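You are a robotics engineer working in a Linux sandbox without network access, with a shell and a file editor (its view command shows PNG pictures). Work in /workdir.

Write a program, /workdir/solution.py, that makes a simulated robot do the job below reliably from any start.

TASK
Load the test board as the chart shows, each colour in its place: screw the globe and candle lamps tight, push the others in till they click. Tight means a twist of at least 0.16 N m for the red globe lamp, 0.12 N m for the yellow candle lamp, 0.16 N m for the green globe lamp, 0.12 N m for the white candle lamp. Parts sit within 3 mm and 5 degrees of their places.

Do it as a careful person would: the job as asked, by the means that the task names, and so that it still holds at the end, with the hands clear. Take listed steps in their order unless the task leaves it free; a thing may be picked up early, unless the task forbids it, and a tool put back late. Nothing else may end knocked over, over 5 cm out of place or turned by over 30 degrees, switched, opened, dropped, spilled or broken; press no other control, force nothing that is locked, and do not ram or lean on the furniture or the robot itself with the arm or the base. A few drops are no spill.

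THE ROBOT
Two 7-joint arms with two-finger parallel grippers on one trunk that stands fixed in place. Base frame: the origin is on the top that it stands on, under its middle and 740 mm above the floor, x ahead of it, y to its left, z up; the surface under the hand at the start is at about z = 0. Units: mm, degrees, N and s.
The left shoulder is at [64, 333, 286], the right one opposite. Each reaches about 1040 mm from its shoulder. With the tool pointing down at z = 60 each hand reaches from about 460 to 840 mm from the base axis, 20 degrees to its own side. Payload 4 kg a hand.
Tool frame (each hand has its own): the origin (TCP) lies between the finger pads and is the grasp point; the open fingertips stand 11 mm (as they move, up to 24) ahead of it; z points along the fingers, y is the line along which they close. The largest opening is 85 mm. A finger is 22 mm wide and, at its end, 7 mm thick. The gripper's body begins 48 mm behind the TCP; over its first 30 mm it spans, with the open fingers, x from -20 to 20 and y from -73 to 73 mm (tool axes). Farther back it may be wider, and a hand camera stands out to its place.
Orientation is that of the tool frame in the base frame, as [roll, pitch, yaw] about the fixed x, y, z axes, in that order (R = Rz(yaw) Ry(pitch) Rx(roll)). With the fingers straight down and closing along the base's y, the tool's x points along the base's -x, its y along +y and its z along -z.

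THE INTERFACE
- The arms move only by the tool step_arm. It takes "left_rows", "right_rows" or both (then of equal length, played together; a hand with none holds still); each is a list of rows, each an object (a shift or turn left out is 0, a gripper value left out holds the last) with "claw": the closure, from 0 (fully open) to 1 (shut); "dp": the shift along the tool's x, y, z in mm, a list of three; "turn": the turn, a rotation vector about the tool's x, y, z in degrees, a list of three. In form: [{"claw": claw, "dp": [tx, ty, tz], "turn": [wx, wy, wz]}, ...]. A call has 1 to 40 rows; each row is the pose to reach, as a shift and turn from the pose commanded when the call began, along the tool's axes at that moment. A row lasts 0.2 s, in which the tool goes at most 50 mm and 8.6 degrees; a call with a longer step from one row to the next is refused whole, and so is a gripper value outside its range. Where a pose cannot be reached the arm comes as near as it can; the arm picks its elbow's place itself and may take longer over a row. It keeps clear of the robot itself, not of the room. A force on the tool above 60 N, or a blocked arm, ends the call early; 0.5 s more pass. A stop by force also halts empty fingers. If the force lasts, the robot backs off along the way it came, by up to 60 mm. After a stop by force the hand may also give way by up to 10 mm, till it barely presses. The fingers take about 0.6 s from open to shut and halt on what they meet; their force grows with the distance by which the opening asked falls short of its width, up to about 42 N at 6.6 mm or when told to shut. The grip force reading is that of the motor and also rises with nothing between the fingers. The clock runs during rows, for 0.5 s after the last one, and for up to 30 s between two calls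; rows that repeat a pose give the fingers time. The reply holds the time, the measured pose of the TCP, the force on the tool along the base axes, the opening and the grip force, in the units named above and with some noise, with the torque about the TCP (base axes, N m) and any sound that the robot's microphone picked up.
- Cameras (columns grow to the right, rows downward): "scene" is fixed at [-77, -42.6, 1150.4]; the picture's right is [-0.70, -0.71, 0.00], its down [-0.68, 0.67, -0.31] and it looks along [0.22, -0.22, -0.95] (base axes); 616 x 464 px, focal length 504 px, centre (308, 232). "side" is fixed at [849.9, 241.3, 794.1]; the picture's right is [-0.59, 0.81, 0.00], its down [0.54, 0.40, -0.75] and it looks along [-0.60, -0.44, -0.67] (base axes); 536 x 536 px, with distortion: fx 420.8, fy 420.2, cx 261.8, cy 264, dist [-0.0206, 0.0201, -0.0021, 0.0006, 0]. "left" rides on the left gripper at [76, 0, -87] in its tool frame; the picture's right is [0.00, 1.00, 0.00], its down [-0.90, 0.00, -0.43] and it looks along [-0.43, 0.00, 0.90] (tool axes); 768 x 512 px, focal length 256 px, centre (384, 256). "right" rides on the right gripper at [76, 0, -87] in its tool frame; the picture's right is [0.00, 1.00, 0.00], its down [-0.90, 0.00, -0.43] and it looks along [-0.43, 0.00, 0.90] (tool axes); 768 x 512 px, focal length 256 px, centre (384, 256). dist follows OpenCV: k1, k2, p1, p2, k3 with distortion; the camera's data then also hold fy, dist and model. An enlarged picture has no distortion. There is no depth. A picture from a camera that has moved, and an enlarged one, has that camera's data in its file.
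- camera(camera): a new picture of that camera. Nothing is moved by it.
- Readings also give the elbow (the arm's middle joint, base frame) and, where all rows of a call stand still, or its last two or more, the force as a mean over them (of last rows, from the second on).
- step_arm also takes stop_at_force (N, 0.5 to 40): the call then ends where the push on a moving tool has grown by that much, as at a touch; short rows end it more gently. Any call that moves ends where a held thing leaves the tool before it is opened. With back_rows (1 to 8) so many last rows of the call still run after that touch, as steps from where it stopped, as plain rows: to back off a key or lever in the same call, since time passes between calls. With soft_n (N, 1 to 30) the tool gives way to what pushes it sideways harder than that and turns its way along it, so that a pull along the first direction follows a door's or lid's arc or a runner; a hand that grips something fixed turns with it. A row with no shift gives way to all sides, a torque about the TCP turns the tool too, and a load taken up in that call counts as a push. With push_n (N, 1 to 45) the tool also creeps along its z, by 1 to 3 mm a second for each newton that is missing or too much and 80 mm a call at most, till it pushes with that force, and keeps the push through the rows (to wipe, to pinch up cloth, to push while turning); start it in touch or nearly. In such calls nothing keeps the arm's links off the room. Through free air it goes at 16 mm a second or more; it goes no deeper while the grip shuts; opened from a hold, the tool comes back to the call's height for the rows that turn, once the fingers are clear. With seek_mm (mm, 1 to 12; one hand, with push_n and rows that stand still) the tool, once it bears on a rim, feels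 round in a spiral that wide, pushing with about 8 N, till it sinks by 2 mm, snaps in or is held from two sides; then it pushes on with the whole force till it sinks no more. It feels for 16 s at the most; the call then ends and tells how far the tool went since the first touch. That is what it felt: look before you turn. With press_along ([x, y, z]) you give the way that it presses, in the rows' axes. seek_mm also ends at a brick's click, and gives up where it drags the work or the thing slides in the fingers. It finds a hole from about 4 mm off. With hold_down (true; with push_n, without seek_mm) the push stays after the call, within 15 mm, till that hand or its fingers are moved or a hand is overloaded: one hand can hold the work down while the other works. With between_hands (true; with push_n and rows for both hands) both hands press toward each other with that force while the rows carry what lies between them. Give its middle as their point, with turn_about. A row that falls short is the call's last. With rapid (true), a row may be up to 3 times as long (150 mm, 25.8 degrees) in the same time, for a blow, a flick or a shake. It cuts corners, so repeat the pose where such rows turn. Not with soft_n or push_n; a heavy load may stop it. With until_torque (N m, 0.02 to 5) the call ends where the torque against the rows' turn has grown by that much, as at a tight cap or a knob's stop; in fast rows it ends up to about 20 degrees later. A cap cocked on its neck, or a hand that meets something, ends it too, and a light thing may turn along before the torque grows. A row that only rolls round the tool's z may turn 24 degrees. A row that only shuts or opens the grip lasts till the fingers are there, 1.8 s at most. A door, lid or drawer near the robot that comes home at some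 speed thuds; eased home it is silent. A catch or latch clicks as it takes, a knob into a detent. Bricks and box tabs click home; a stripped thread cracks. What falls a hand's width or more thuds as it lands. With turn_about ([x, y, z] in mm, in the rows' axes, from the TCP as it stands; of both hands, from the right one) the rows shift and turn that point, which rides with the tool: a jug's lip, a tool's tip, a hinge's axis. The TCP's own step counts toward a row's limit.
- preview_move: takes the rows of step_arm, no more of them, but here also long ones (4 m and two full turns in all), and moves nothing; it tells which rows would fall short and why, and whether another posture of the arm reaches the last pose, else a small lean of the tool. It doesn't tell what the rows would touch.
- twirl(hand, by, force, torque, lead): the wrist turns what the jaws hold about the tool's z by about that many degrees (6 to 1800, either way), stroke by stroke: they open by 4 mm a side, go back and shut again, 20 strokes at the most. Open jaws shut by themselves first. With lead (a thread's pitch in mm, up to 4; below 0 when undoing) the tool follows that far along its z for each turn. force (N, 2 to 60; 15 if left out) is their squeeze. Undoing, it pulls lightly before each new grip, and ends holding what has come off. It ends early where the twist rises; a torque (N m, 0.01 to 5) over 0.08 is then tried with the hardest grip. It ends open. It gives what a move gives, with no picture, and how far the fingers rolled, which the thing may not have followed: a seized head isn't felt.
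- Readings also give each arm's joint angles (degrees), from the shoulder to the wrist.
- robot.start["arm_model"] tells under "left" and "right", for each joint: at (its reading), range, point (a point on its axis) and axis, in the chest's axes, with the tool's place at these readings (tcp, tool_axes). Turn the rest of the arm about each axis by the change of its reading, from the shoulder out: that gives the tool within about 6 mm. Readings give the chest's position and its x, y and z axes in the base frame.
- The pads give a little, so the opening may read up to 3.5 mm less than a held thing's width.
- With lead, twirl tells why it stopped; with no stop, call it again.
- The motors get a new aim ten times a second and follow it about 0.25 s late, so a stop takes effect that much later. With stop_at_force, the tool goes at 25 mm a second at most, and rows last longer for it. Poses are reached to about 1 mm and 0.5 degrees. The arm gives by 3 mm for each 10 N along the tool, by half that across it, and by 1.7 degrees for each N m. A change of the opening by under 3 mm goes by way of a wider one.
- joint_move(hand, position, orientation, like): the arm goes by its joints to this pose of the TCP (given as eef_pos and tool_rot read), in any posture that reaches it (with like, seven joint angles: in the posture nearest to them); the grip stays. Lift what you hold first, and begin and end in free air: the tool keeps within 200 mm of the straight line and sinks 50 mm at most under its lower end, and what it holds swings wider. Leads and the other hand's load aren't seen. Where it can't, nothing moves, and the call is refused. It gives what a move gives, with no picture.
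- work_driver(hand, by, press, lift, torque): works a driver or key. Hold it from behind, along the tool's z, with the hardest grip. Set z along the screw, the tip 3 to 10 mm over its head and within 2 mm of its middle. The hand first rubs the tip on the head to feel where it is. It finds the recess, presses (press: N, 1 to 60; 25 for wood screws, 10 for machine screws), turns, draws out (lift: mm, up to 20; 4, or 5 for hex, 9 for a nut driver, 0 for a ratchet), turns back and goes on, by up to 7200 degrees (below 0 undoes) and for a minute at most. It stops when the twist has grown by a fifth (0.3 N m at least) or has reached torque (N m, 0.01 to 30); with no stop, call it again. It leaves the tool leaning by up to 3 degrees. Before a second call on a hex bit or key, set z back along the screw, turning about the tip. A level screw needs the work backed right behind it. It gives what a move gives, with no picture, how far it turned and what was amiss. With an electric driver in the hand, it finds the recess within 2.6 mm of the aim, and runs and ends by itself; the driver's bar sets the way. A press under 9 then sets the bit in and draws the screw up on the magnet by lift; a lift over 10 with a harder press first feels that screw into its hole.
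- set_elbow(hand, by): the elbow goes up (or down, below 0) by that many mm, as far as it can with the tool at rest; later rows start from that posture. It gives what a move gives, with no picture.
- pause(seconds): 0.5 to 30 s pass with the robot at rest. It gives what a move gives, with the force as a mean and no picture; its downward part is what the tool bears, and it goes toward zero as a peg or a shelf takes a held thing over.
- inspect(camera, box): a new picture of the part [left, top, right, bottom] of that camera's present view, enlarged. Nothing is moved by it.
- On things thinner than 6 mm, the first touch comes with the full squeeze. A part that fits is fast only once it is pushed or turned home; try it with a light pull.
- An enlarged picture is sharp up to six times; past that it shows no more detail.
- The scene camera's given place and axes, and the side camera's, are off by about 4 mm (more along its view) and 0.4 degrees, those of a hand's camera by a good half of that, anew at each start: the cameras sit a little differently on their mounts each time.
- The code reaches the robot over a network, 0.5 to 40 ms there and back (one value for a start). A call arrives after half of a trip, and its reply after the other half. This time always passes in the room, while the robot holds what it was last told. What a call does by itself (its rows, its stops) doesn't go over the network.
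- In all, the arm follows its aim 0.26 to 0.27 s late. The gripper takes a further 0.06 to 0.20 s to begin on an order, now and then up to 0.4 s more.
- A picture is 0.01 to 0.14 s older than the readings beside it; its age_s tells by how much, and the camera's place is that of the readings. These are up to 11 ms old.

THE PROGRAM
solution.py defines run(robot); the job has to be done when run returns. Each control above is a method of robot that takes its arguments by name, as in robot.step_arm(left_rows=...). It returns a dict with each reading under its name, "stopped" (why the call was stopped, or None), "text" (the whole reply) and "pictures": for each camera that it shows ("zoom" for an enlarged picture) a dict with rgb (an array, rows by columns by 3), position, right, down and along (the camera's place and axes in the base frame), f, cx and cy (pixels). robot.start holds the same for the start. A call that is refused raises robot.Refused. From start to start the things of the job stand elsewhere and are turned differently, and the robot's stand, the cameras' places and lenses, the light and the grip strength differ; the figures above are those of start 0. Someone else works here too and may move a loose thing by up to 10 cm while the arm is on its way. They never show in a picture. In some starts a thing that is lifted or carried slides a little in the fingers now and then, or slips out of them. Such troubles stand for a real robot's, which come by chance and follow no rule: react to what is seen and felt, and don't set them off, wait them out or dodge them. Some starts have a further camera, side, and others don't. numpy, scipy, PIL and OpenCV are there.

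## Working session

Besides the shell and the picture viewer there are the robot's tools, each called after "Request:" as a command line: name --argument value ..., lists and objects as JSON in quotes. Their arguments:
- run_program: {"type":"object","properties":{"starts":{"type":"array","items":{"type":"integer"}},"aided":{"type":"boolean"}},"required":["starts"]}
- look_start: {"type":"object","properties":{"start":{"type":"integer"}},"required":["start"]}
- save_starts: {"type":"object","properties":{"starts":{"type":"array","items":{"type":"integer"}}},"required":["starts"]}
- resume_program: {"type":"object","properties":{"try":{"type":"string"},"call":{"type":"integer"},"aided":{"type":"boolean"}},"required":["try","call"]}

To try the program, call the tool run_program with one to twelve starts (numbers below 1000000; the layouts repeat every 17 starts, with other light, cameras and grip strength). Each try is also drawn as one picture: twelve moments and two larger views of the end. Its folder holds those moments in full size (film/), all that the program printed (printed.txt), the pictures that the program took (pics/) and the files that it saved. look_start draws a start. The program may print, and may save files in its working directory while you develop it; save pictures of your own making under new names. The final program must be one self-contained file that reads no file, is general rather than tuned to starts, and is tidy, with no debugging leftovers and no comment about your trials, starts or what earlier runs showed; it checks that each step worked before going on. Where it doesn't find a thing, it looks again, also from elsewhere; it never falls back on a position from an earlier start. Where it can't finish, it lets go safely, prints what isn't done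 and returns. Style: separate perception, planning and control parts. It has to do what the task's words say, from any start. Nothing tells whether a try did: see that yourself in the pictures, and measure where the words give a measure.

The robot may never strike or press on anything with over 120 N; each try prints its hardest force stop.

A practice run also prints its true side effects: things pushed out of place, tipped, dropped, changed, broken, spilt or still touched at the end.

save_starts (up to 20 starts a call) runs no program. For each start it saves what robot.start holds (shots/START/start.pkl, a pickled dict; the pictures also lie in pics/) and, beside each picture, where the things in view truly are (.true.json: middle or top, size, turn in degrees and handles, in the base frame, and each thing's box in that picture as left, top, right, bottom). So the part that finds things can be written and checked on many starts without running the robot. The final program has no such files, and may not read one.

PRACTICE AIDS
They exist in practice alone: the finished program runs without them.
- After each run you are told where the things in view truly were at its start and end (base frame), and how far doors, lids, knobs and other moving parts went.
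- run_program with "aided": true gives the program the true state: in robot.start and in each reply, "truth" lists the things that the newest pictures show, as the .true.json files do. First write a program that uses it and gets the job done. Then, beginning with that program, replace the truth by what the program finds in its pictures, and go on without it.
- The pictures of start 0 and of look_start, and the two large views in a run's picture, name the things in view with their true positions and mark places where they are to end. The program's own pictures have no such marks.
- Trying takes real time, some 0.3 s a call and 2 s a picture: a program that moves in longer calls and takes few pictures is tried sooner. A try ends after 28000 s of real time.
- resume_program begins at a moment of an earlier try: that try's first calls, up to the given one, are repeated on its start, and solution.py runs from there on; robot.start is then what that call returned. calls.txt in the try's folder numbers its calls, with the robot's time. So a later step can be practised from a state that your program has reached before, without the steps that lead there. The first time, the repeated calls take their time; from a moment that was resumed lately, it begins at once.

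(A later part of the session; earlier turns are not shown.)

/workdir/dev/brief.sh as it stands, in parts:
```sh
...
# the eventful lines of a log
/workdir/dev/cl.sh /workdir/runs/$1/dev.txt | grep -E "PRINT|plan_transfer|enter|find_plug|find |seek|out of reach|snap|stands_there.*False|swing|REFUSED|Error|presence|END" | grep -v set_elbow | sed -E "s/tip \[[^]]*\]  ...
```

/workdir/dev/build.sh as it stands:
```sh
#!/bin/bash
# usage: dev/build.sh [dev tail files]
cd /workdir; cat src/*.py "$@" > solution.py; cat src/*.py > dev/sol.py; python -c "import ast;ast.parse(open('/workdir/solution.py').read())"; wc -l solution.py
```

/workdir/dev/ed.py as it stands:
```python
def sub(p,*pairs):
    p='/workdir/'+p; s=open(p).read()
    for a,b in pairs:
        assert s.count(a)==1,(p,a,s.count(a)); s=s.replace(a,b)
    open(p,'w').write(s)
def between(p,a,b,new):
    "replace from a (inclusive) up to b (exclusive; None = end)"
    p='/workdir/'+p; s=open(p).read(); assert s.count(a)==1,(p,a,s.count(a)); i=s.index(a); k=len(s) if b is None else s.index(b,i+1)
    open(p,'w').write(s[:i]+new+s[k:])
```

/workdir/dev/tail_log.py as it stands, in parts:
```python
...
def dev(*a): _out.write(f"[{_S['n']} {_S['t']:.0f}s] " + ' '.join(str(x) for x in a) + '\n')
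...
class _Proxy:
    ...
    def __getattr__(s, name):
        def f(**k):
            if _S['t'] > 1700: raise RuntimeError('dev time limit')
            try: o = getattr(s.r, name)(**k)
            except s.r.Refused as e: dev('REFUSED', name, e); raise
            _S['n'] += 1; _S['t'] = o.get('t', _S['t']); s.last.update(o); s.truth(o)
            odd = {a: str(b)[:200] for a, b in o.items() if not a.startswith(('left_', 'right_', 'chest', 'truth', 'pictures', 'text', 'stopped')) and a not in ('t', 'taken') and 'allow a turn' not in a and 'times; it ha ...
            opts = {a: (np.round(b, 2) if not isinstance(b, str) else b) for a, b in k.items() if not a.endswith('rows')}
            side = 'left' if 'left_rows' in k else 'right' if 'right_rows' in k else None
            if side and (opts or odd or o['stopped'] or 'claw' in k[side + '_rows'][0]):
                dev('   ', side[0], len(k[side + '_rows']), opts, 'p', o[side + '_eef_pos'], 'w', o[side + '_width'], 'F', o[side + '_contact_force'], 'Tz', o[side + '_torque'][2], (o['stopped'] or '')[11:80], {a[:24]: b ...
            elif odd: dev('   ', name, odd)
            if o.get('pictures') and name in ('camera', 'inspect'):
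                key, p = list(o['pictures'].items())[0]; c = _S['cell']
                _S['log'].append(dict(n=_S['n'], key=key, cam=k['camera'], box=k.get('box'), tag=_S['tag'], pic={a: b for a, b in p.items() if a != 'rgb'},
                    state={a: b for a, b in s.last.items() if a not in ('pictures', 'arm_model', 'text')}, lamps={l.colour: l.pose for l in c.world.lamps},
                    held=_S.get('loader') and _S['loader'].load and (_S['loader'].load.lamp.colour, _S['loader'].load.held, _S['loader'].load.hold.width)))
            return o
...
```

Request:
run_program --starts '[34,35,37,38,39,43,44,45,46,48,49,50]' --aided true

```text
start 34: the program ran to its end; ended at 15 s after 8 calls; force stops 0; side effects: none; picture: runs/014_start34/film.png
truly, at the start (base frame, mm): blue spot lamp middle [404.0, -424.0, 24.0], turned -48.0 degrees; orange spot lamp middle [152.0, 67.0, 24.0], turned 104.0 degrees; pink capsule lamp middle [112.0, -631.0, 29.0], turned 102.0 degrees; purple capsule lamp middle [213.0, 154.0, 29.0], turned 55.0 degrees; red globe lamp middle [322.0, -505.0, 50.0], turned -112.0 degrees; yellow candle lamp middle [145.0, -47.0, 47.0], turned 106.0 degrees; green globe lamp middle [398.0, 207.0, 44.0], turned -127.0 degrees; white candle lamp middle [416.0, -313.0, 47.0], turned -49.0 degrees; black tube lamp middle [427.0, 80.0, 51.0], turned -82.0 degrees; teal tube lamp middle [486.0, -654.0, 51.0], turned 72.0 degrees; loading chart middle [564.0, -150.0, 133.0], turned -88.0 degrees; lamp carrier middle [310.0, 65.0, 13.0], turned -90.0 degrees; lamp carrier middle [331.0, -593.0, 13.0], turned -86.0 degrees; parts crate middle [620.0, -710.0, 45.0], turned -92.0 degrees
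truly, at the end (base frame, mm): blue spot lamp middle [404.0, -424.0, 24.0], turned -48.0 degrees; orange spot lamp middle [152.0, 67.0, 24.0], turned 104.0 degrees; pink capsule lamp middle [112.0, -631.0, 29.0], turned 102.0 degrees; purple capsule lamp middle [213.0, 154.0, 29.0], turned 55.0 degrees; red globe lamp middle [322.0, -505.0, 50.0], turned -112.0 degrees; yellow candle lamp middle [145.0, -47.0, 47.0], turned 106.0 degrees; green globe lamp middle [398.0, 207.0, 44.0], turned -127.0 degrees; white candle lamp middle [416.0, -313.0, 47.0], turned -49.0 degrees; black tube lamp middle [427.0, 80.0, 51.0], turned -82.0 degrees; teal tube lamp middle [486.0, -654.0, 51.0], turned 72.0 degrees; lamp carrier middle [331.0, -593.0, 13.0], turned -86.0 degrees; loading chart middle [564.0, -150.0, 133.0], turned -88.0 degrees; parts crate middle [620.0, -710.0, 45.0], turned -92.0 degrees
side}_rows": rows})["text"]
                                      ~~~~~~~~~^^^^^^^^^^^^^^^^^^^^^^^^^^^^^^^^^^^^^^^^^^^^^^^
  File "solution.py", line 1769, in call
    reply = getattr(self.robot, name)(**arguments)
  File "solution.py", line 2486, in f
    dev('   ', side[0], len(k[side + '_rows']), opts, 'p', o[side + '_eef_pos'], 'w', o[side + '_width'], 'F', o[side + '_contact_force'], 'Tz', o[side + '_torque'][2], (o['stopped'] or '')[11:80], {a[:24]: b for a, b in odd.items()} or '')
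                                                           ~^^^^^^^^^^^^^^^^^^^
KeyError: 'right_eef_pos'

start 35: the program ran to its end; ended at 5 s after 6 calls; force stops 0; side effects: none; picture: runs/014_start35/film.png
truly, at the start (base frame, mm): blue spot lamp middle [359.0, -641.0, 24.0], turned 173.0 degrees; orange spot lamp middle [378.0, -65.0, 24.0], turned -115.0 degrees; pink capsule lamp middle [294.0, -343.0, 27.0], turned -108.0 degrees; purple capsule lamp middle [120.0, 17.0, 29.0], turned 95.0 degrees; red globe lamp middle [415.0, -315.0, 44.0], turned 7.0 degrees; yellow candle lamp middle [532.0, 244.0, 47.0], turned 15.0 degrees; green globe lamp middle [85.0, 169.0, 44.0], turned -37.0 degrees; black tube lamp middle [420.0, 58.0, 51.0], turned -20.0 degrees; teal tube lamp middle [407.0, -203.0, 51.0], turned 47.0 degrees; parts crate middle [620.0, -610.0, 45.0], turned -92.0 degrees; loading chart middle [573.0, -138.0, 133.0], turned -94.0 degrees; lamp carrier middle [329.0, -455.0, 13.0], turned -89.0 degrees; lamp carrier middle [310.0, 165.0, 13.0], turned -90.0 degrees
truly, at the end (base frame, mm): blue spot lamp middle [359.0, -641.0, 24.0], turned 173.0 degrees; orange spot lamp middle [378.0, -65.0, 24.0], turned -115.0 degrees; pink capsule lamp middle [294.0, -343.0, 27.0], turned -108.0 degrees; purple capsule lamp middle [120.0, 17.0, 29.0], turned 95.0 degrees; red globe lamp middle [415.0, -315.0, 44.0], turned 7.0 degrees; yellow candle lamp middle [532.0, 244.0, 47.0], turned 15.0 degrees; green globe lamp middle [85.0, 169.0, 44.0], turned -37.0 degrees; white candle lamp middle [140.0, -419.0, 47.0], turned 80.0 degrees; black tube lamp middle [420.0, 58.0, 51.0], turned -20.0 degrees; teal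 tube lamp middle [407.0, -203.0, 51.0], turned 47.0 degrees; loading chart middle [573.0, -138.0, 133.0], turned -94.0 degrees; parts crate middle [620.0, -610.0, 45.0], turned -92.0 degrees; lamp carrier middle [329.0, -455.0, 13.0], turned -89.0 degrees; lamp carrier middle [310.0, 165.0, 13.0], turned -90.0 degrees
.side}_rows": rows})["text"]
                                      ~~~~~~~~~^^^^^^^^^^^^^^^^^^^^^^^^^^^^^^^^^^^^^^^^^^^^^^^
  File "solution.py", line 1769, in call
    reply = getattr(self.robot, name)(**arguments)
  File "solution.py", line 2486, in f
    dev('   ', side[0], len(k[side + '_rows']), opts, 'p', o[side + '_eef_pos'], 'w', o[side + '_width'], 'F', o[side + '_contact_force'], 'Tz', o[side + '_torque'][2], (o['stopped'] or '')[11:80], {a[:24]: b for a, b in odd.items()} or '')
                                                           ~^^^^^^^^^^^^^^^^^^^
KeyError: 'left_eef_pos'

start 37: the program ran to its end; ended at 4 s after 5 calls; force stops 0; side effects: none; picture: runs/014_start37/film.png
truly, at the start (base frame, mm): blue spot lamp middle [379.0, -273.0, 24.0], turned 33.0 degrees; orange spot lamp middle [117.0, 431.0, 24.0], turned -100.0 degrees; pink capsule lamp middle [47.0, -165.0, 29.0], turned -159.0 degrees; purple capsule lamp middle [195.0, 421.0, 29.0], turned -162.0 degrees; red globe lamp middle [157.0, -92.0, 44.0], turned -92.0 degrees; yellow candle lamp middle [171.0, 518.0, 47.0], turned -105.0 degrees; green globe lamp middle [271.0, 442.0, 22.0], turned 148.0 degrees; white candle lamp middle [142.0, -239.0, 47.0], turned -97.0 degrees; black tube lamp middle [426.0, 208.0, 51.0], turned 14.0 degrees; teal tube lamp middle [429.0, -115.0, 51.0], turned 117.0 degrees; lamp carrier middle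 [310.0, -115.0, 13.0], turned -90.0 degrees; loading chart middle [575.0, 120.0, 133.0], turned -94.0 degrees; parts crate middle [620.0, -260.0, 45.0], turned -92.0 degrees; lamp carrier middle [338.0, 541.0, 13.0], turned -101.0 degrees
truly, at the end (base frame, mm): blue spot lamp middle [379.0, -273.0, 24.0], turned 33.0 degrees; orange spot lamp middle [117.0, 431.0, 24.0], turned -100.0 degrees; pink capsule lamp middle [47.0, -165.0, 29.0], turned -159.0 degrees; purple capsule lamp middle [195.0, 421.0, 29.0], turned -162.0 degrees; red globe lamp middle [157.0, -92.0, 44.0], turned -92.0 degrees; yellow candle lamp middle [171.0, 518.0, 47.0], turned -105.0 degrees; green globe lamp middle [271.0, 442.0, 22.0], turned 148.0 degrees; white candle lamp middle [142.0, -239.0, 47.0], turned -97.0 degrees; black tube lamp middle [426.0, 208.0, 51.0], turned 14.0 degrees; teal tube lamp middle [429.0, -115.0, 51.0], turned 117.0 degrees; loading chart middle [575.0, 120.0, 133.0], turned -94.0 degrees; lamp carrier middle [310.0, -115.0, 13.0], turned -90.0 degrees; parts crate middle [620.0, -260.0, 45.0], turned -92.0 degrees; lamp carrier middle [338.0, 541.0, 13.0], turned -101.0 degrees
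side}_rows": rows})["text"]
                                      ~~~~~~~~~^^^^^^^^^^^^^^^^^^^^^^^^^^^^^^^^^^^^^^^^^^^^^^^
  File "solution.py", line 1769, in call
    reply = getattr(self.robot, name)(**arguments)
  File "solution.py", line 2486, in f
    dev('   ', side[0], len(k[side + '_rows']), opts, 'p', o[side + '_eef_pos'], 'w', o[side + '_width'], 'F', o[side + '_contact_force'], 'Tz', o[side + '_torque'][2], (o['stopped'] or '')[11:80], {a[:24]: b for a, b in odd.items()} or '')
                                                           ~^^^^^^^^^^^^^^^^^^^
KeyError: 'right_eef_pos'

start 38: the program ran to its end; ended at 3 s after 5 calls; force stops 0; side effects: none; picture: runs/014_start38/film.png
truly, at the start (base frame, mm): blue spot lamp middle [198.0, -558.0, 24.0], turned 8.0 degrees; orange spot lamp middle [251.0, 63.0, 24.0], turned 73.0 degrees; pink capsule lamp middle [228.0, -624.0, 29.0], turned 109.0 degrees; purple capsule lamp middle [439.0, 118.0, 29.0], turned -120.0 degrees; red globe lamp middle [402.0, -296.0, 44.0], turned 64.0 degrees; yellow candle lamp middle [358.0, 309.0, 47.0], turned 54.0 degrees; green globe lamp middle [80.0, 107.0, 44.0], turned -18.0 degrees; white candle lamp middle [191.0, -461.0, 18.0], turned -152.0 degrees; black tube lamp middle [417.0, -55.0, 51.0], turned -15.0 degrees; teal tube lamp middle [412.0, -405.0, 51.0], turned -161.0 degrees; loading chart middle [580.0, -208.0, 133.0], turned -99.0 degrees; lamp carrier middle [310.0, 165.0, 13.0], turned -90.0 degrees; lamp carrier middle [310.0, -465.0, 13.0], turned -90.0 degrees
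truly, at the end (base frame, mm): blue spot lamp middle [198.0, -558.0, 24.0], turned 8.0 degrees; orange spot lamp middle [251.0, 63.0, 24.0], turned 73.0 degrees; pink capsule lamp middle [228.0, -624.0, 29.0], turned 109.0 degrees; purple capsule lamp middle [439.0, 118.0, 29.0], turned -120.0 degrees; red globe lamp middle [402.0, -296.0, 44.0], turned 64.0 degrees; yellow candle lamp middle [358.0, 309.0, 47.0], turned 54.0 degrees; green globe lamp middle [80.0, 107.0, 44.0], turned -18.0 degrees; white candle lamp middle [191.0, -461.0, 18.0], turned -152.0 degrees; black tube lamp middle [417.0, -55.0, 51.0], turned -15.0 degrees; teal tube lamp middle [412.0, -405.0, 51.0], turned -161.0 degrees; loading chart middle [580.0, -208.0, 133.0], turned -99.0 degrees; lamp carrier middle [310.0, 165.0, 13.0], turned -90.0 degrees; lamp carrier middle [310.0, -465.0, 13.0], turned -90.0 degrees
.side}_rows": rows})["text"]
                                      ~~~~~~~~~^^^^^^^^^^^^^^^^^^^^^^^^^^^^^^^^^^^^^^^^^^^^^^^
  File "solution.py", line 1769, in call
    reply = getattr(self.robot, name)(**arguments)
  File "solution.py", line 2486, in f
    dev('   ', side[0], len(k[side + '_rows']), opts, 'p', o[side + '_eef_pos'], 'w', o[side + '_width'], 'F', o[side + '_contact_force'], 'Tz', o[side + '_torque'][2], (o['stopped'] or '')[11:80], {a[:24]: b for a, b in odd.items()} or '')
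                                                           ~^^^^^^^^^^^^^^^^^^^
KeyError: 'left_eef_pos'

start 39: the program ran to its end; ended at 5 s after 6 calls; force stops 0; side effects: none; picture: runs/014_start39/film.png
truly, at the start (base frame, mm): blue spot lamp middle [464.0, -218.0, 24.0], turned 136.0 degrees; orange spot lamp middle [234.0, 437.0, 30.0], turned 0.0 degrees; pink capsule lamp middle [212.0, -97.0, 35.0], turned 29.0 degrees; purple capsule lamp middle [386.0, 217.0, 29.0], turned -169.0 degrees; red globe lamp middle [381.0, -108.0, 44.0], turned -29.0 degrees; yellow candle lamp middle [189.0, 285.0, 47.0], turned -131.0 degrees; green globe lamp middle [423.0, 555.0, 44.0], turned -45.0 degrees; white candle lamp middle [188.0, 74.0, 47.0], turned 35.0 degrees; black tube lamp middle [428.0, 284.0, 8.0], turned -160.0 degrees; teal tube lamp middle [457.0, -131.0, 51.0], turned 81.0 degrees; loading chart middle [573.0, 199.0, 133.0], turned -73.0 degrees; parts crate middle [620.0, -260.0, 45.0], turned -92.0 degrees; lamp carrier middle [189.0, -129.0, 13.0], turned -73.0 degrees; lamp carrier middle [271.0, 522.0, 13.0], turned -71.0 degrees
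truly, at the end (base frame, mm): blue spot lamp middle [464.0, -218.0, 24.0], turned 136.0 degrees; orange spot lamp middle [234.0, 437.0, 30.0], turned 0.0 degrees; pink capsule lamp middle [212.0, -97.0, 35.0], turned 29.0 degrees; purple capsule lamp middle [386.0, 217.0, 29.0], turned -169.0 degrees; red globe lamp middle [381.0, -108.0, 44.0], turned -29.0 degrees; yellow candle lamp middle [189.0, 285.0, 47.0], turned -131.0 degrees; green globe lamp middle [423.0, 555.0, 44.0], turned -45.0 degrees; white candle lamp middle [188.0, 74.0, 47.0], turned 35.0 degrees; black tube lamp middle [428.0, 284.0, 8.0], turned -160.0 degrees; teal tube lamp middle [457.0, -131.0, 51.0], turned 81.0 degrees; loading chart middle [573.0, 199.0, 133.0], turned -73.0 degrees; parts crate middle [620.0, -260.0, 45.0], turned -92.0 degrees; lamp carrier middle [271.0, 522.0, 13.0], turned -71.0 degrees; lamp carrier middle [189.0, -129.0, 13.0], turned -73.0 degrees
side}_rows": rows})["text"]
                                      ~~~~~~~~~^^^^^^^^^^^^^^^^^^^^^^^^^^^^^^^^^^^^^^^^^^^^^^^
  File "solution.py", line 1769, in call
    reply = getattr(self.robot, name)(**arguments)
  File "solution.py", line 2486, in f
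    dev('   ', side[0], len(k[side + '_rows']), opts, 'p', o[side + '_eef_pos'], 'w', o[side + '_width'], 'F', o[side + '_contact_force'], 'Tz', o[side + '_torque'][2], (o['stopped'] or '')[11:80], {a[:24]: b for a, b in odd.items()} or '')
                                                           ~^^^^^^^^^^^^^^^^^^^
KeyError: 'right_eef_pos'

start 43: the program ran to its end; ended at 5 s after 6 calls; force stops 0; side effects: none; picture: runs/014_start43/film.png
truly, at the start (base frame, mm): blue spot lamp middle [216.0, -360.0, 24.0], turned 84.0 degrees; orange spot lamp middle [212.0, 65.0, 24.0], turned -67.0 degrees; pink capsule lamp middle [556.0, -326.0, 29.0], turned 42.0 degrees; purple capsule lamp middle [209.0, 315.0, 29.0], turned -5.0 degrees; red globe lamp middle [337.0, -347.0, 36.0], turned -155.0 degrees; yellow candle lamp middle [506.0, 222.0, 47.0], turned -9.0 degrees; green globe lamp middle [403.0, 90.0, 44.0], turned -109.0 degrees; white candle lamp middle [238.0, -618.0, 47.0], turned 104.0 degrees; black tube lamp middle [421.0, 289.0, 51.0], turned 86.0 degrees; teal tube lamp middle [131.0, -510.0, 51.0], turned -143.0 degrees; loading chart middle [552.0, -45.0, 133.0], turned -90.0 degrees; lamp carrier middle [310.0, 165.0, 13.0], turned -90.0 degrees; parts crate middle [620.0, -610.0, 45.0], turned -92.0 degrees; lamp carrier middle [310.0, -465.0, 13.0], turned -90.0 degrees
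truly, at the end (base frame, mm): blue spot lamp middle [216.0, -360.0, 24.0], turned 84.0 degrees; orange spot lamp middle [212.0, 65.0, 24.0], turned -67.0 degrees; pink capsule lamp middle [556.0, -326.0, 29.0], turned 42.0 degrees; purple capsule lamp middle [209.0, 315.0, 29.0], turned -5.0 degrees; red globe lamp middle [337.0, -347.0, 36.0], turned -155.0 degrees; yellow candle lamp middle [506.0, 222.0, 47.0], turned -9.0 degrees; green globe lamp middle [403.0, 90.0, 44.0], turned -109.0 degrees; white candle lamp middle [238.0, -618.0, 47.0], turned 104.0 degrees; black tube lamp middle [421.0, 289.0, 51.0], turned 86.0 degrees; teal tube lamp middle [131.0, -510.0, 51.0], turned -143.0 degrees; loading chart middle [552.0, -45.0, 133.0], turned -90.0 degrees; parts crate middle [620.0, -610.0, 45.0], turned -92.0 degrees; lamp carrier middle [310.0, 165.0, 13.0], turned -90.0 degrees; lamp carrier middle [310.0, -465.0, 13.0], turned -90.0 degrees
.side}_rows": rows})["text"]
                                      ~~~~~~~~~^^^^^^^^^^^^^^^^^^^^^^^^^^^^^^^^^^^^^^^^^^^^^^^
  File "solution.py", line 1769, in call
    reply = getattr(self.robot, name)(**arguments)
  File "solution.py", line 2486, in f
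    dev('   ', side[0], len(k[side + '_rows']), opts, 'p', o[side + '_eef_pos'], 'w', o[side + '_width'], 'F', o[side + '_contact_force'], 'Tz', o[side + '_torque'][2], (o['stopped'] or '')[11:80], {a[:24]: b for a, b in odd.items()} or '')
                                                           ~^^^^^^^^^^^^^^^^^^^
KeyError: 'left_eef_pos'

start 44: the program ran to its end; ended at 4 s after 6 calls; force stops 0; side effects: none; picture: runs/014_start44/film.png
truly, at the start (base frame, mm): blue spot lamp middle [205.0, -319.0, 30.0], turned -64.0 degrees; orange spot lamp middle [179.0, 421.0, 24.0], turned 92.0 degrees; pink capsule lamp middle [437.0, -404.0, 29.0], turned -144.0 degrees; purple capsule lamp middle [67.0, 63.0, 29.0], turned 164.0 degrees; red globe lamp middle [297.0, -179.0, 50.0], turned 119.0 degrees; yellow candle lamp middle [434.0, 420.0, 47.0], turned -112.0 degrees; green globe lamp middle [72.0, 220.0, 44.0], turned -164.0 degrees; white candle lamp middle [161.0, -117.0, 47.0], turned -10.0 degrees; black tube lamp middle [427.0, 480.0, 51.0], turned 89.0 degrees; teal tube lamp middle [464.0, -221.0, 51.0], turned 36.0 degrees; loading chart middle [561.0, 113.0, 133.0], turned -80.0 degrees; parts crate middle [620.0, -410.0, 45.0], turned -92.0 degrees; lamp carrier middle [272.0, -265.0, 13.0], turned -98.0 degrees; lamp carrier middle [310.0, 365.0, 13.0], turned -90.0 degrees
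truly, at the end (base frame, mm): blue spot lamp middle [205.0, -319.0, 30.0], turned -64.0 degrees; orange spot lamp middle [179.0, 421.0, 24.0], turned 92.0 degrees; pink capsule lamp middle [437.0, -404.0, 29.0], turned -144.0 degrees; purple capsule lamp middle [67.0, 63.0, 29.0], turned 164.0 degrees; red globe lamp middle [297.0, -179.0, 50.0], turned 119.0 degrees; yellow candle lamp middle [434.0, 420.0, 47.0], turned -112.0 degrees; green globe lamp middle [72.0, 220.0, 44.0], turned -164.0 degrees; white candle lamp middle [161.0, -117.0, 47.0], turned -10.0 degrees; black tube lamp middle [427.0, 480.0, 51.0], turned 89.0 degrees; teal tube lamp middle [464.0, -221.0, 51.0], turned 36.0 degrees; loading chart middle [561.0, 113.0, 133.0], turned -80.0 degrees; parts crate middle [620.0, -410.0, 45.0], turned -92.0 degrees; lamp carrier middle [272.0, -265.0, 13.0], turned -98.0 degrees; lamp carrier middle [310.0, 365.0, 13.0], turned -90.0 degrees
side}_rows": rows})["text"]
                                      ~~~~~~~~~^^^^^^^^^^^^^^^^^^^^^^^^^^^^^^^^^^^^^^^^^^^^^^^
  File "solution.py", line 1769, in call
    reply = getattr(self.robot, name)(**arguments)
  File "solution.py", line 2486, in f
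    dev('   ', side[0], len(k[side + '_rows']), opts, 'p', o[side + '_eef_pos'], 'w', o[side + '_width'], 'F', o[side + '_contact_force'], 'Tz', o[side + '_torque'][2], (o['stopped'] or '')[11:80], {a[:24]: b for a, b in odd.items()} or '')
                                                           ~^^^^^^^^^^^^^^^^^^^
KeyError: 'right_eef_pos'

start 45: the program ran to its end; ended at 5 s after 6 calls; force stops 0; side effects: none; picture: runs/014_start45/film.png
truly, at the start (base frame, mm): blue spot lamp middle [126.0, -187.0, 24.0], turned -1.0 degrees; orange spot lamp middle [309.0, 413.0, 30.0], turned 88.0 degrees; pink capsule lamp middle [407.0, 123.0, 29.0], turned -119.0 degrees; purple capsule lamp middle [420.0, 282.0, 29.0], turned -11.0 degrees; red globe lamp middle [404.0, -153.0, 44.0], turned 16.0 degrees; yellow candle lamp middle [374.0, 287.0, 47.0], turned 169.0 degrees; green globe lamp middle [344.0, 537.0, 44.0], turned -145.0 degrees; white candle lamp middle [180.0, 3.0, 47.0], turned 162.0 degrees; black tube lamp middle [423.0, 481.0, 51.0], turned -4.0 degrees; teal tube lamp middle [217.0, -155.0, 8.0], turned -178.0 degrees; lamp carrier middle [310.0, 415.0, 13.0], turned -90.0 degrees; loading chart middle [581.0, 77.0, 133.0], turned -100.0 degrees; lamp carrier middle [310.0, -215.0, 13.0], turned -90.0 degrees
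truly, at the end (base frame, mm): blue spot lamp middle [126.0, -187.0, 24.0], turned -1.0 degrees; orange spot lamp middle [309.0, 413.0, 30.0], turned 88.0 degrees; pink capsule lamp middle [407.0, 123.0, 29.0], turned -119.0 degrees; purple capsule lamp middle [420.0, 282.0, 29.0], turned -11.0 degrees; red globe lamp middle [404.0, -153.0, 44.0], turned 16.0 degrees; yellow candle lamp middle [374.0, 287.0, 47.0], turned 169.0 degrees; green globe lamp middle [344.0, 537.0, 44.0], turned -145.0 degrees; white candle lamp middle [180.0, 3.0, 47.0], turned 162.0 degrees; black tube lamp middle [423.0, 481.0, 51.0], turned -4.0 degrees; teal tube lamp middle [217.0, -155.0, 8.0], turned -178.0 degrees; loading chart middle [581.0, 77.0, 133.0], turned -100.0 degrees; lamp carrier middle [310.0, 415.0, 13.0], turned -90.0 degrees; lamp carrier middle [310.0, -215.0, 13.0], turned -90.0 degrees
side}_rows": rows})["text"]
                                      ~~~~~~~~~^^^^^^^^^^^^^^^^^^^^^^^^^^^^^^^^^^^^^^^^^^^^^^^
  File "solution.py", line 1769, in call
    reply = getattr(self.robot, name)(**arguments)
  File "solution.py", line 2486, in f
    dev('   ', side[0], len(k[side + '_rows']), opts, 'p', o[side + '_eef_pos'], 'w', o[side + '_width'], 'F', o[side + '_contact_force'], 'Tz', o[side + '_torque'][2], (o['stopped'] or '')[11:80], {a[:24]: b for a, b in odd.items()} or '')
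                                                           ~^^^^^^^^^^^^^^^^^^^
KeyError: 'right_eef_pos'

start 46: the program ran to its end; ended at 4 s after 6 calls; force stops 0; side effects: none; picture: runs/014_start46/film.png
truly, at the start (base frame, mm): blue spot lamp middle [393.0, 31.0, 24.0], turned 173.0 degrees; orange spot lamp middle [242.0, 557.0, 30.0], turned -40.0 degrees; pink capsule lamp middle [461.0, -87.0, 29.0], turned -12.0 degrees; purple capsule lamp middle [401.0, 434.0, 29.0], turned -55.0 degrees; red globe lamp middle [140.0, 175.0, 20.0], turned 102.0 degrees; yellow candle lamp middle [399.0, 350.0, 47.0], turned 16.0 degrees; green globe lamp middle [428.0, 505.0, 44.0], turned -148.0 degrees; white candle lamp middle [88.0, 42.0, 47.0], turned 82.0 degrees; black tube lamp middle [381.0, 280.0, 51.0], turned 61.0 degrees; teal tube lamp middle [154.0, 17.0, 51.0], turned 79.0 degrees; lamp carrier middle [267.0, 473.0, 13.0], turned -88.0 degrees; loading chart middle [556.0, 192.0, 133.0], turned -84.0 degrees; lamp carrier middle [310.0, -165.0, 13.0], turned -90.0 degrees
truly, at the end (base frame, mm): blue spot lamp middle [393.0, 31.0, 24.0], turned 173.0 degrees; orange spot lamp middle [242.0, 557.0, 30.0], turned -40.0 degrees; pink capsule lamp middle [461.0, -87.0, 29.0], turned -12.0 degrees; purple capsule lamp middle [401.0, 434.0, 29.0], turned -55.0 degrees; red globe lamp middle [140.0, 175.0, 20.0], turned 102.0 degrees; yellow candle lamp middle [399.0, 350.0, 47.0], turned 16.0 degrees; green globe lamp middle [428.0, 505.0, 44.0], turned -148.0 degrees; white candle lamp middle [88.0, 42.0, 47.0], turned 82.0 degrees; black tube lamp middle [381.0, 280.0, 51.0], turned 61.0 degrees; teal tube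 lamp middle [154.0, 17.0, 51.0], turned 79.0 degrees; loading chart middle [556.0, 192.0, 133.0], turned -84.0 degrees; lamp carrier middle [310.0, -165.0, 13.0], turned -90.0 degrees; lamp carrier middle [267.0, 473.0, 13.0], turned -88.0 degrees
side}_rows": rows})["text"]
                                      ~~~~~~~~~^^^^^^^^^^^^^^^^^^^^^^^^^^^^^^^^^^^^^^^^^^^^^^^
  File "solution.py", line 1769, in call
    reply = getattr(self.robot, name)(**arguments)
  File "solution.py", line 2486, in f
    dev('   ', side[0], len(k[side + '_rows']), opts, 'p', o[side + '_eef_pos'], 'w', o[side + '_width'], 'F', o[side + '_contact_force'], 'Tz', o[side + '_torque'][2], (o['stopped'] or '')[11:80], {a[:24]: b for a, b in odd.items()} or '')
                                                           ~^^^^^^^^^^^^^^^^^^^
KeyError: 'right_eef_pos'

start 48: the program ran to its end; ended at 5 s after 6 calls; force stops 0; side effects: none; picture: runs/014_start48/film.png
truly, at the start (base frame, mm): blue spot lamp middle [278.0, -345.0, 24.0], turned -119.0 degrees; orange spot lamp middle [504.0, 399.0, 24.0], turned -164.0 degrees; pink capsule lamp middle [441.0, -45.0, 29.0], turned 44.0 degrees; purple capsule lamp middle [431.0, 346.0, 29.0], turned -39.0 degrees; red globe lamp middle [155.0, -257.0, 44.0], turned -45.0 degrees; yellow candle lamp middle [451.0, 596.0, 47.0], turned -91.0 degrees; green globe lamp middle [170.0, 383.0, 44.0], turned 134.0 degrees; white candle lamp middle [426.0, 76.0, 47.0], turned 133.0 degrees; black tube lamp middle [341.0, 624.0, 8.0], turned -175.0 degrees; teal tube lamp middle [279.0, -194.0, 57.0], turned -13.0 degrees; loading chart middle [584.0, 89.0, 133.0], turned -86.0 degrees; lamp carrier middle [280.0, -151.0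, 13.0], turned -90.0 degrees; lamp carrier middle [310.0, 465.0, 13.0], turned -90.0 degrees; parts crate middle [620.0, -310.0, 45.0], turned -92.0 degrees
truly, at the end (base frame, mm): blue spot lamp middle [278.0, -345.0, 24.0], turned -119.0 degrees; orange spot lamp middle [504.0, 399.0, 24.0], turned -164.0 degrees; pink capsule lamp middle [441.0, -45.0, 29.0], turned 44.0 degrees; purple capsule lamp middle [431.0, 346.0, 29.0], turned -39.0 degrees; red globe lamp middle [155.0, -257.0, 44.0], turned -45.0 degrees; yellow candle lamp middle [451.0, 596.0, 47.0], turned -91.0 degrees; green globe lamp middle [170.0, 383.0, 44.0], turned 134.0 degrees; white candle lamp middle [426.0, 76.0, 47.0], turned 133.0 degrees; black tube lamp middle [341.0, 624.0, 8.0], turned -175.0 degrees; teal tube lamp middle [279.0, -194.0, 57.0], turned -13.0 degrees; loading chart middle [584.0, 89.0, 133.0], turned -86.0 degrees; lamp carrier middle [280.0, -151.0, 13.0], turned -90.0 degrees; lamp carrier middle [310.0, 465.0, 13.0], turned -90.0 degrees; parts crate middle [620.0, -310.0, 45.0], turned -92.0 degrees
side}_rows": rows})["text"]
                                      ~~~~~~~~~^^^^^^^^^^^^^^^^^^^^^^^^^^^^^^^^^^^^^^^^^^^^^^^
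  File "solution.py", line 1769, in call
    reply = getattr(self.robot, name)(**arguments)
  File "solution.py", line 2486, in f
    dev('   ', side[0], len(k[side + '_rows']), opts, 'p', o[side + '_eef_pos'], 'w', o[side + '_width'], 'F', o[side + '_contact_force'], 'Tz', o[side + '_torque'][2], (o['stopped'] or '')[11:80], {a[:24]: b for a, b in odd.items()} or '')
                                                           ~^^^^^^^^^^^^^^^^^^^
KeyError: 'right_eef_pos'

start 49: the program ran to its end; ended at 4 s after 6 calls; force stops 0; side effects: none; picture: runs/014_start49/film.png
truly, at the start (base frame, mm): blue spot lamp middle [320.0, -178.0, 30.0], turned 134.0 degrees; orange spot lamp middle [148.0, 256.0, 24.0], turned 104.0 degrees; pink capsule lamp middle [136.0, -103.0, 29.0], turned -43.0 degrees; purple capsule lamp middle [204.0, 468.0, 29.0], turned 139.0 degrees; red globe lamp middle [254.0, -425.0, 44.0], turned -159.0 degrees; yellow candle lamp middle [438.0, 384.0, 47.0], turned -167.0 degrees; green globe lamp middle [422.0, 297.0, 20.0], turned -98.0 degrees; white candle lamp middle [424.0, -335.0, 47.0], turned 79.0 degrees; black tube lamp middle [313.0, 351.0, 57.0], turned 32.0 degrees; teal tube lamp middle [112.0, -165.0, 51.0], turned 126.0 degrees; loading chart middle [536.0, -34.0, 133.0], turned -80.0 degrees; lamp carrier middle [310.0, -265.0, 13.0], turned -90.0 degrees; lamp carrier middle [310.0, 365.0, 13.0], turned -90.0 degrees; parts crate middle [620.0, -410.0, 45.0], turned -92.0 degrees
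truly, at the end (base frame, mm): blue spot lamp middle [320.0, -178.0, 30.0], turned 134.0 degrees; orange spot lamp middle [148.0, 256.0, 24.0], turned 104.0 degrees; pink capsule lamp middle [136.0, -103.0, 29.0], turned -43.0 degrees; purple capsule lamp middle [204.0, 468.0, 29.0], turned 139.0 degrees; red globe lamp middle [254.0, -425.0, 44.0], turned -159.0 degrees; yellow candle lamp middle [438.0, 384.0, 47.0], turned -167.0 degrees; green globe lamp middle [422.0, 297.0, 20.0], turned -98.0 degrees; white candle lamp middle [424.0, -335.0, 47.0], turned 79.0 degrees; black tube lamp middle [313.0, 351.0, 57.0], turned 32.0 degrees; teal tube lamp middle [112.0, -165.0, 51.0], turned 126.0 degrees; loading chart middle [536.0, -34.0, 133.0], turned -80.0 degrees; lamp carrier middle [310.0, -265.0, 13.0], turned -90.0 degrees; lamp carrier middle [310.0, 365.0, 13.0], turned -90.0 degrees; parts crate middle [620.0, -410.0, 45.0], turned -92.0 degrees
side}_rows": rows})["text"]
                                      ~~~~~~~~~^^^^^^^^^^^^^^^^^^^^^^^^^^^^^^^^^^^^^^^^^^^^^^^
  File "solution.py", line 1769, in call
    reply = getattr(self.robot, name)(**arguments)
  File "solution.py", line 2486, in f
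    dev('   ', side[0], len(k[side + '_rows']), opts, 'p', o[side + '_eef_pos'], 'w', o[side + '_width'], 'F', o[side + '_contact_force'], 'Tz', o[side + '_torque'][2], (o['stopped'] or '')[11:80], {a[:24]: b for a, b in odd.items()} or '')
                                                           ~^^^^^^^^^^^^^^^^^^^
KeyError: 'right_eef_pos'

start 50: the program ran to its end; ended at 4 s after 6 calls; force stops 0; side effects: none; picture: runs/014_start50/film.png
truly, at the start (base frame, mm): blue spot lamp middle [288.0, -355.0, 17.0], turned -40.0 degrees; orange spot lamp middle [386.0, 175.0, 24.0], turned 104.0 degrees; pink capsule lamp middle [152.0, -76.0, 29.0], turned 166.0 degrees; purple capsule lamp middle [145.0, 370.0, 29.0], turned 110.0 degrees; red globe lamp middle [320.0, -213.0, 44.0], turned -56.0 degrees; yellow candle lamp middle [115.0, 126.0, 47.0], turned 157.0 degrees; green globe lamp middle [450.0, 287.0, 44.0], turned 79.0 degrees; white candle lamp middle [228.0, -396.0, 47.0], turned 15.0 degrees; black tube lamp middle [141.0, 271.0, 51.0], turned -59.0 degrees; teal tube lamp middle [234.0, -279.0, 51.0], turned 53.0 degrees; loading chart middle [585.0, -82.0, 133.0], turned -82.0 degrees; lamp carrier middle [362.0, -328.0, 13.0], turned -94.0 degrees; parts crate middle [620.0, -460.0, 45.0], turned -92.0 degrees; lamp carrier middle [310.0, 315.0, 13.0], turned -90.0 degrees
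truly, at the end (base frame, mm): blue spot lamp middle [288.0, -355.0, 17.0], turned -40.0 degrees; orange spot lamp middle [386.0, 175.0, 24.0], turned 104.0 degrees; pink capsule lamp middle [152.0, -76.0, 29.0], turned 166.0 degrees; purple capsule lamp middle [145.0, 370.0, 29.0], turned 110.0 degrees; red globe lamp middle [320.0, -213.0, 44.0], turned -56.0 degrees; yellow candle lamp middle [115.0, 126.0, 47.0], turned 157.0 degrees; green globe lamp middle [450.0, 287.0, 44.0], turned 79.0 degrees; white candle lamp middle [228.0, -396.0, 47.0], turned 15.0 degrees; black tube lamp middle [141.0, 271.0, 51.0], turned -59.0 degrees; teal tube lamp middle [234.0, -279.0, 51.0], turned 53.0 degrees; loading chart middle [585.0, -82.0, 133.0], turned -82.0 degrees; lamp carrier middle [362.0, -328.0, 13.0], turned -94.0 degrees; parts crate middle [620.0, -460.0, 45.0], turned -92.0 degrees; lamp carrier middle [310.0, 315.0, 13.0], turned -90.0 degrees
.side}_rows": rows})["text"]
                                      ~~~~~~~~~^^^^^^^^^^^^^^^^^^^^^^^^^^^^^^^^^^^^^^^^^^^^^^^
  File "solution.py", line 1769, in call
    reply = getattr(self.robot, name)(**arguments)
  File "solution.py", line 2486, in f
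    dev('   ', side[0], len(k[side + '_rows']), opts, 'p', o[side + '_eef_pos'], 'w', o[side + '_width'], 'F', o[side + '_contact_force'], 'Tz', o[side + '_torque'][2], (o['stopped'] or '')[11:80], {a[:24]: b for a, b in odd.items()} or '')
                                                           ~^^^^^^^^^^^^^^^^^^^
KeyError: 'left_eef_pos'
```

```bash
cd /workdir && python - <<'E'
import sys; sys.path.insert(0,'/workdir/dev')
from ed import *
sub('dev/tail_log.py',("""            odd = {a:""","""            if name == 'preview_move':
                if 'every row is in reach' not in o['text']: dev('    PREVIEW', list(k)[0][0], len(list(k.values())[0]), o['text'][:260].replace('\\n', ' | '))
                return o
            odd = {a:"""))
E
rm -rf runs/014_*; dev/build.sh dev/tail_log.py
```

```text
2537 solution.py
```

Request:
run_program --starts '[39]' --aided true

```text
start 39: the program ran to its end; ended at 1021 s after 693 calls; force stops 0; side effects: none; picture: runs/015_start39/film.png
truly, at the start (base frame, mm): blue spot lamp middle [464.0, -218.0, 24.0], turned 136.0 degrees; orange spot lamp middle [234.0, 437.0, 30.0], turned 0.0 degrees; pink capsule lamp middle [212.0, -97.0, 35.0], turned 29.0 degrees; purple capsule lamp middle [386.0, 217.0, 29.0], turned -169.0 degrees; red globe lamp middle [381.0, -108.0, 44.0], turned -29.0 degrees; yellow candle lamp middle [189.0, 285.0, 47.0], turned -131.0 degrees; green globe lamp middle [423.0, 555.0, 44.0], turned -45.0 degrees; white candle lamp middle [188.0, 74.0, 47.0], turned 35.0 degrees; black tube lamp middle [428.0, 284.0, 8.0], turned -160.0 degrees; teal tube lamp middle [457.0, -131.0, 51.0], turned 81.0 degrees; loading chart middle [573.0, 199.0, 133.0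], turned -73.0 degrees; parts crate middle [620.0, -260.0, 45.0], turned -92.0 degrees; lamp carrier middle [189.0, -129.0, 13.0], turned -73.0 degrees; lamp carrier middle [271.0, 522.0, 13.0], turned -71.0 degrees
truly, at the end (base frame, mm): blue spot lamp middle [249.0, 230.0, 52.0], turned -91.0 degrees; orange spot lamp middle [249.0, 110.0, 52.0], turned -90.0 degrees; pink capsule lamp middle [249.0, 290.0, 57.0], turned 90.0 degrees; purple capsule lamp middle [249.0, 170.0, 57.0], turned 90.0 degrees; red globe lamp middle [325.0, 326.0, 72.0], turned 26.0 degrees; yellow candle lamp middle [325.0, 242.0, 75.0], turned -99.0 degrees; green globe lamp middle [325.0, 158.0, 72.0], turned -108.0 degrees; white candle lamp middle [325.0, 74.0, 75.0], turned 58.0 degrees; black tube lamp middle [249.0, 350.0, 79.0], turned 91.0 degrees; teal tube lamp middle [249.0, 50.0, 79.0], turned 90.0 degrees
Setback: the black tube lamp is no longer where it was.
All lamps are in their sockets.
```

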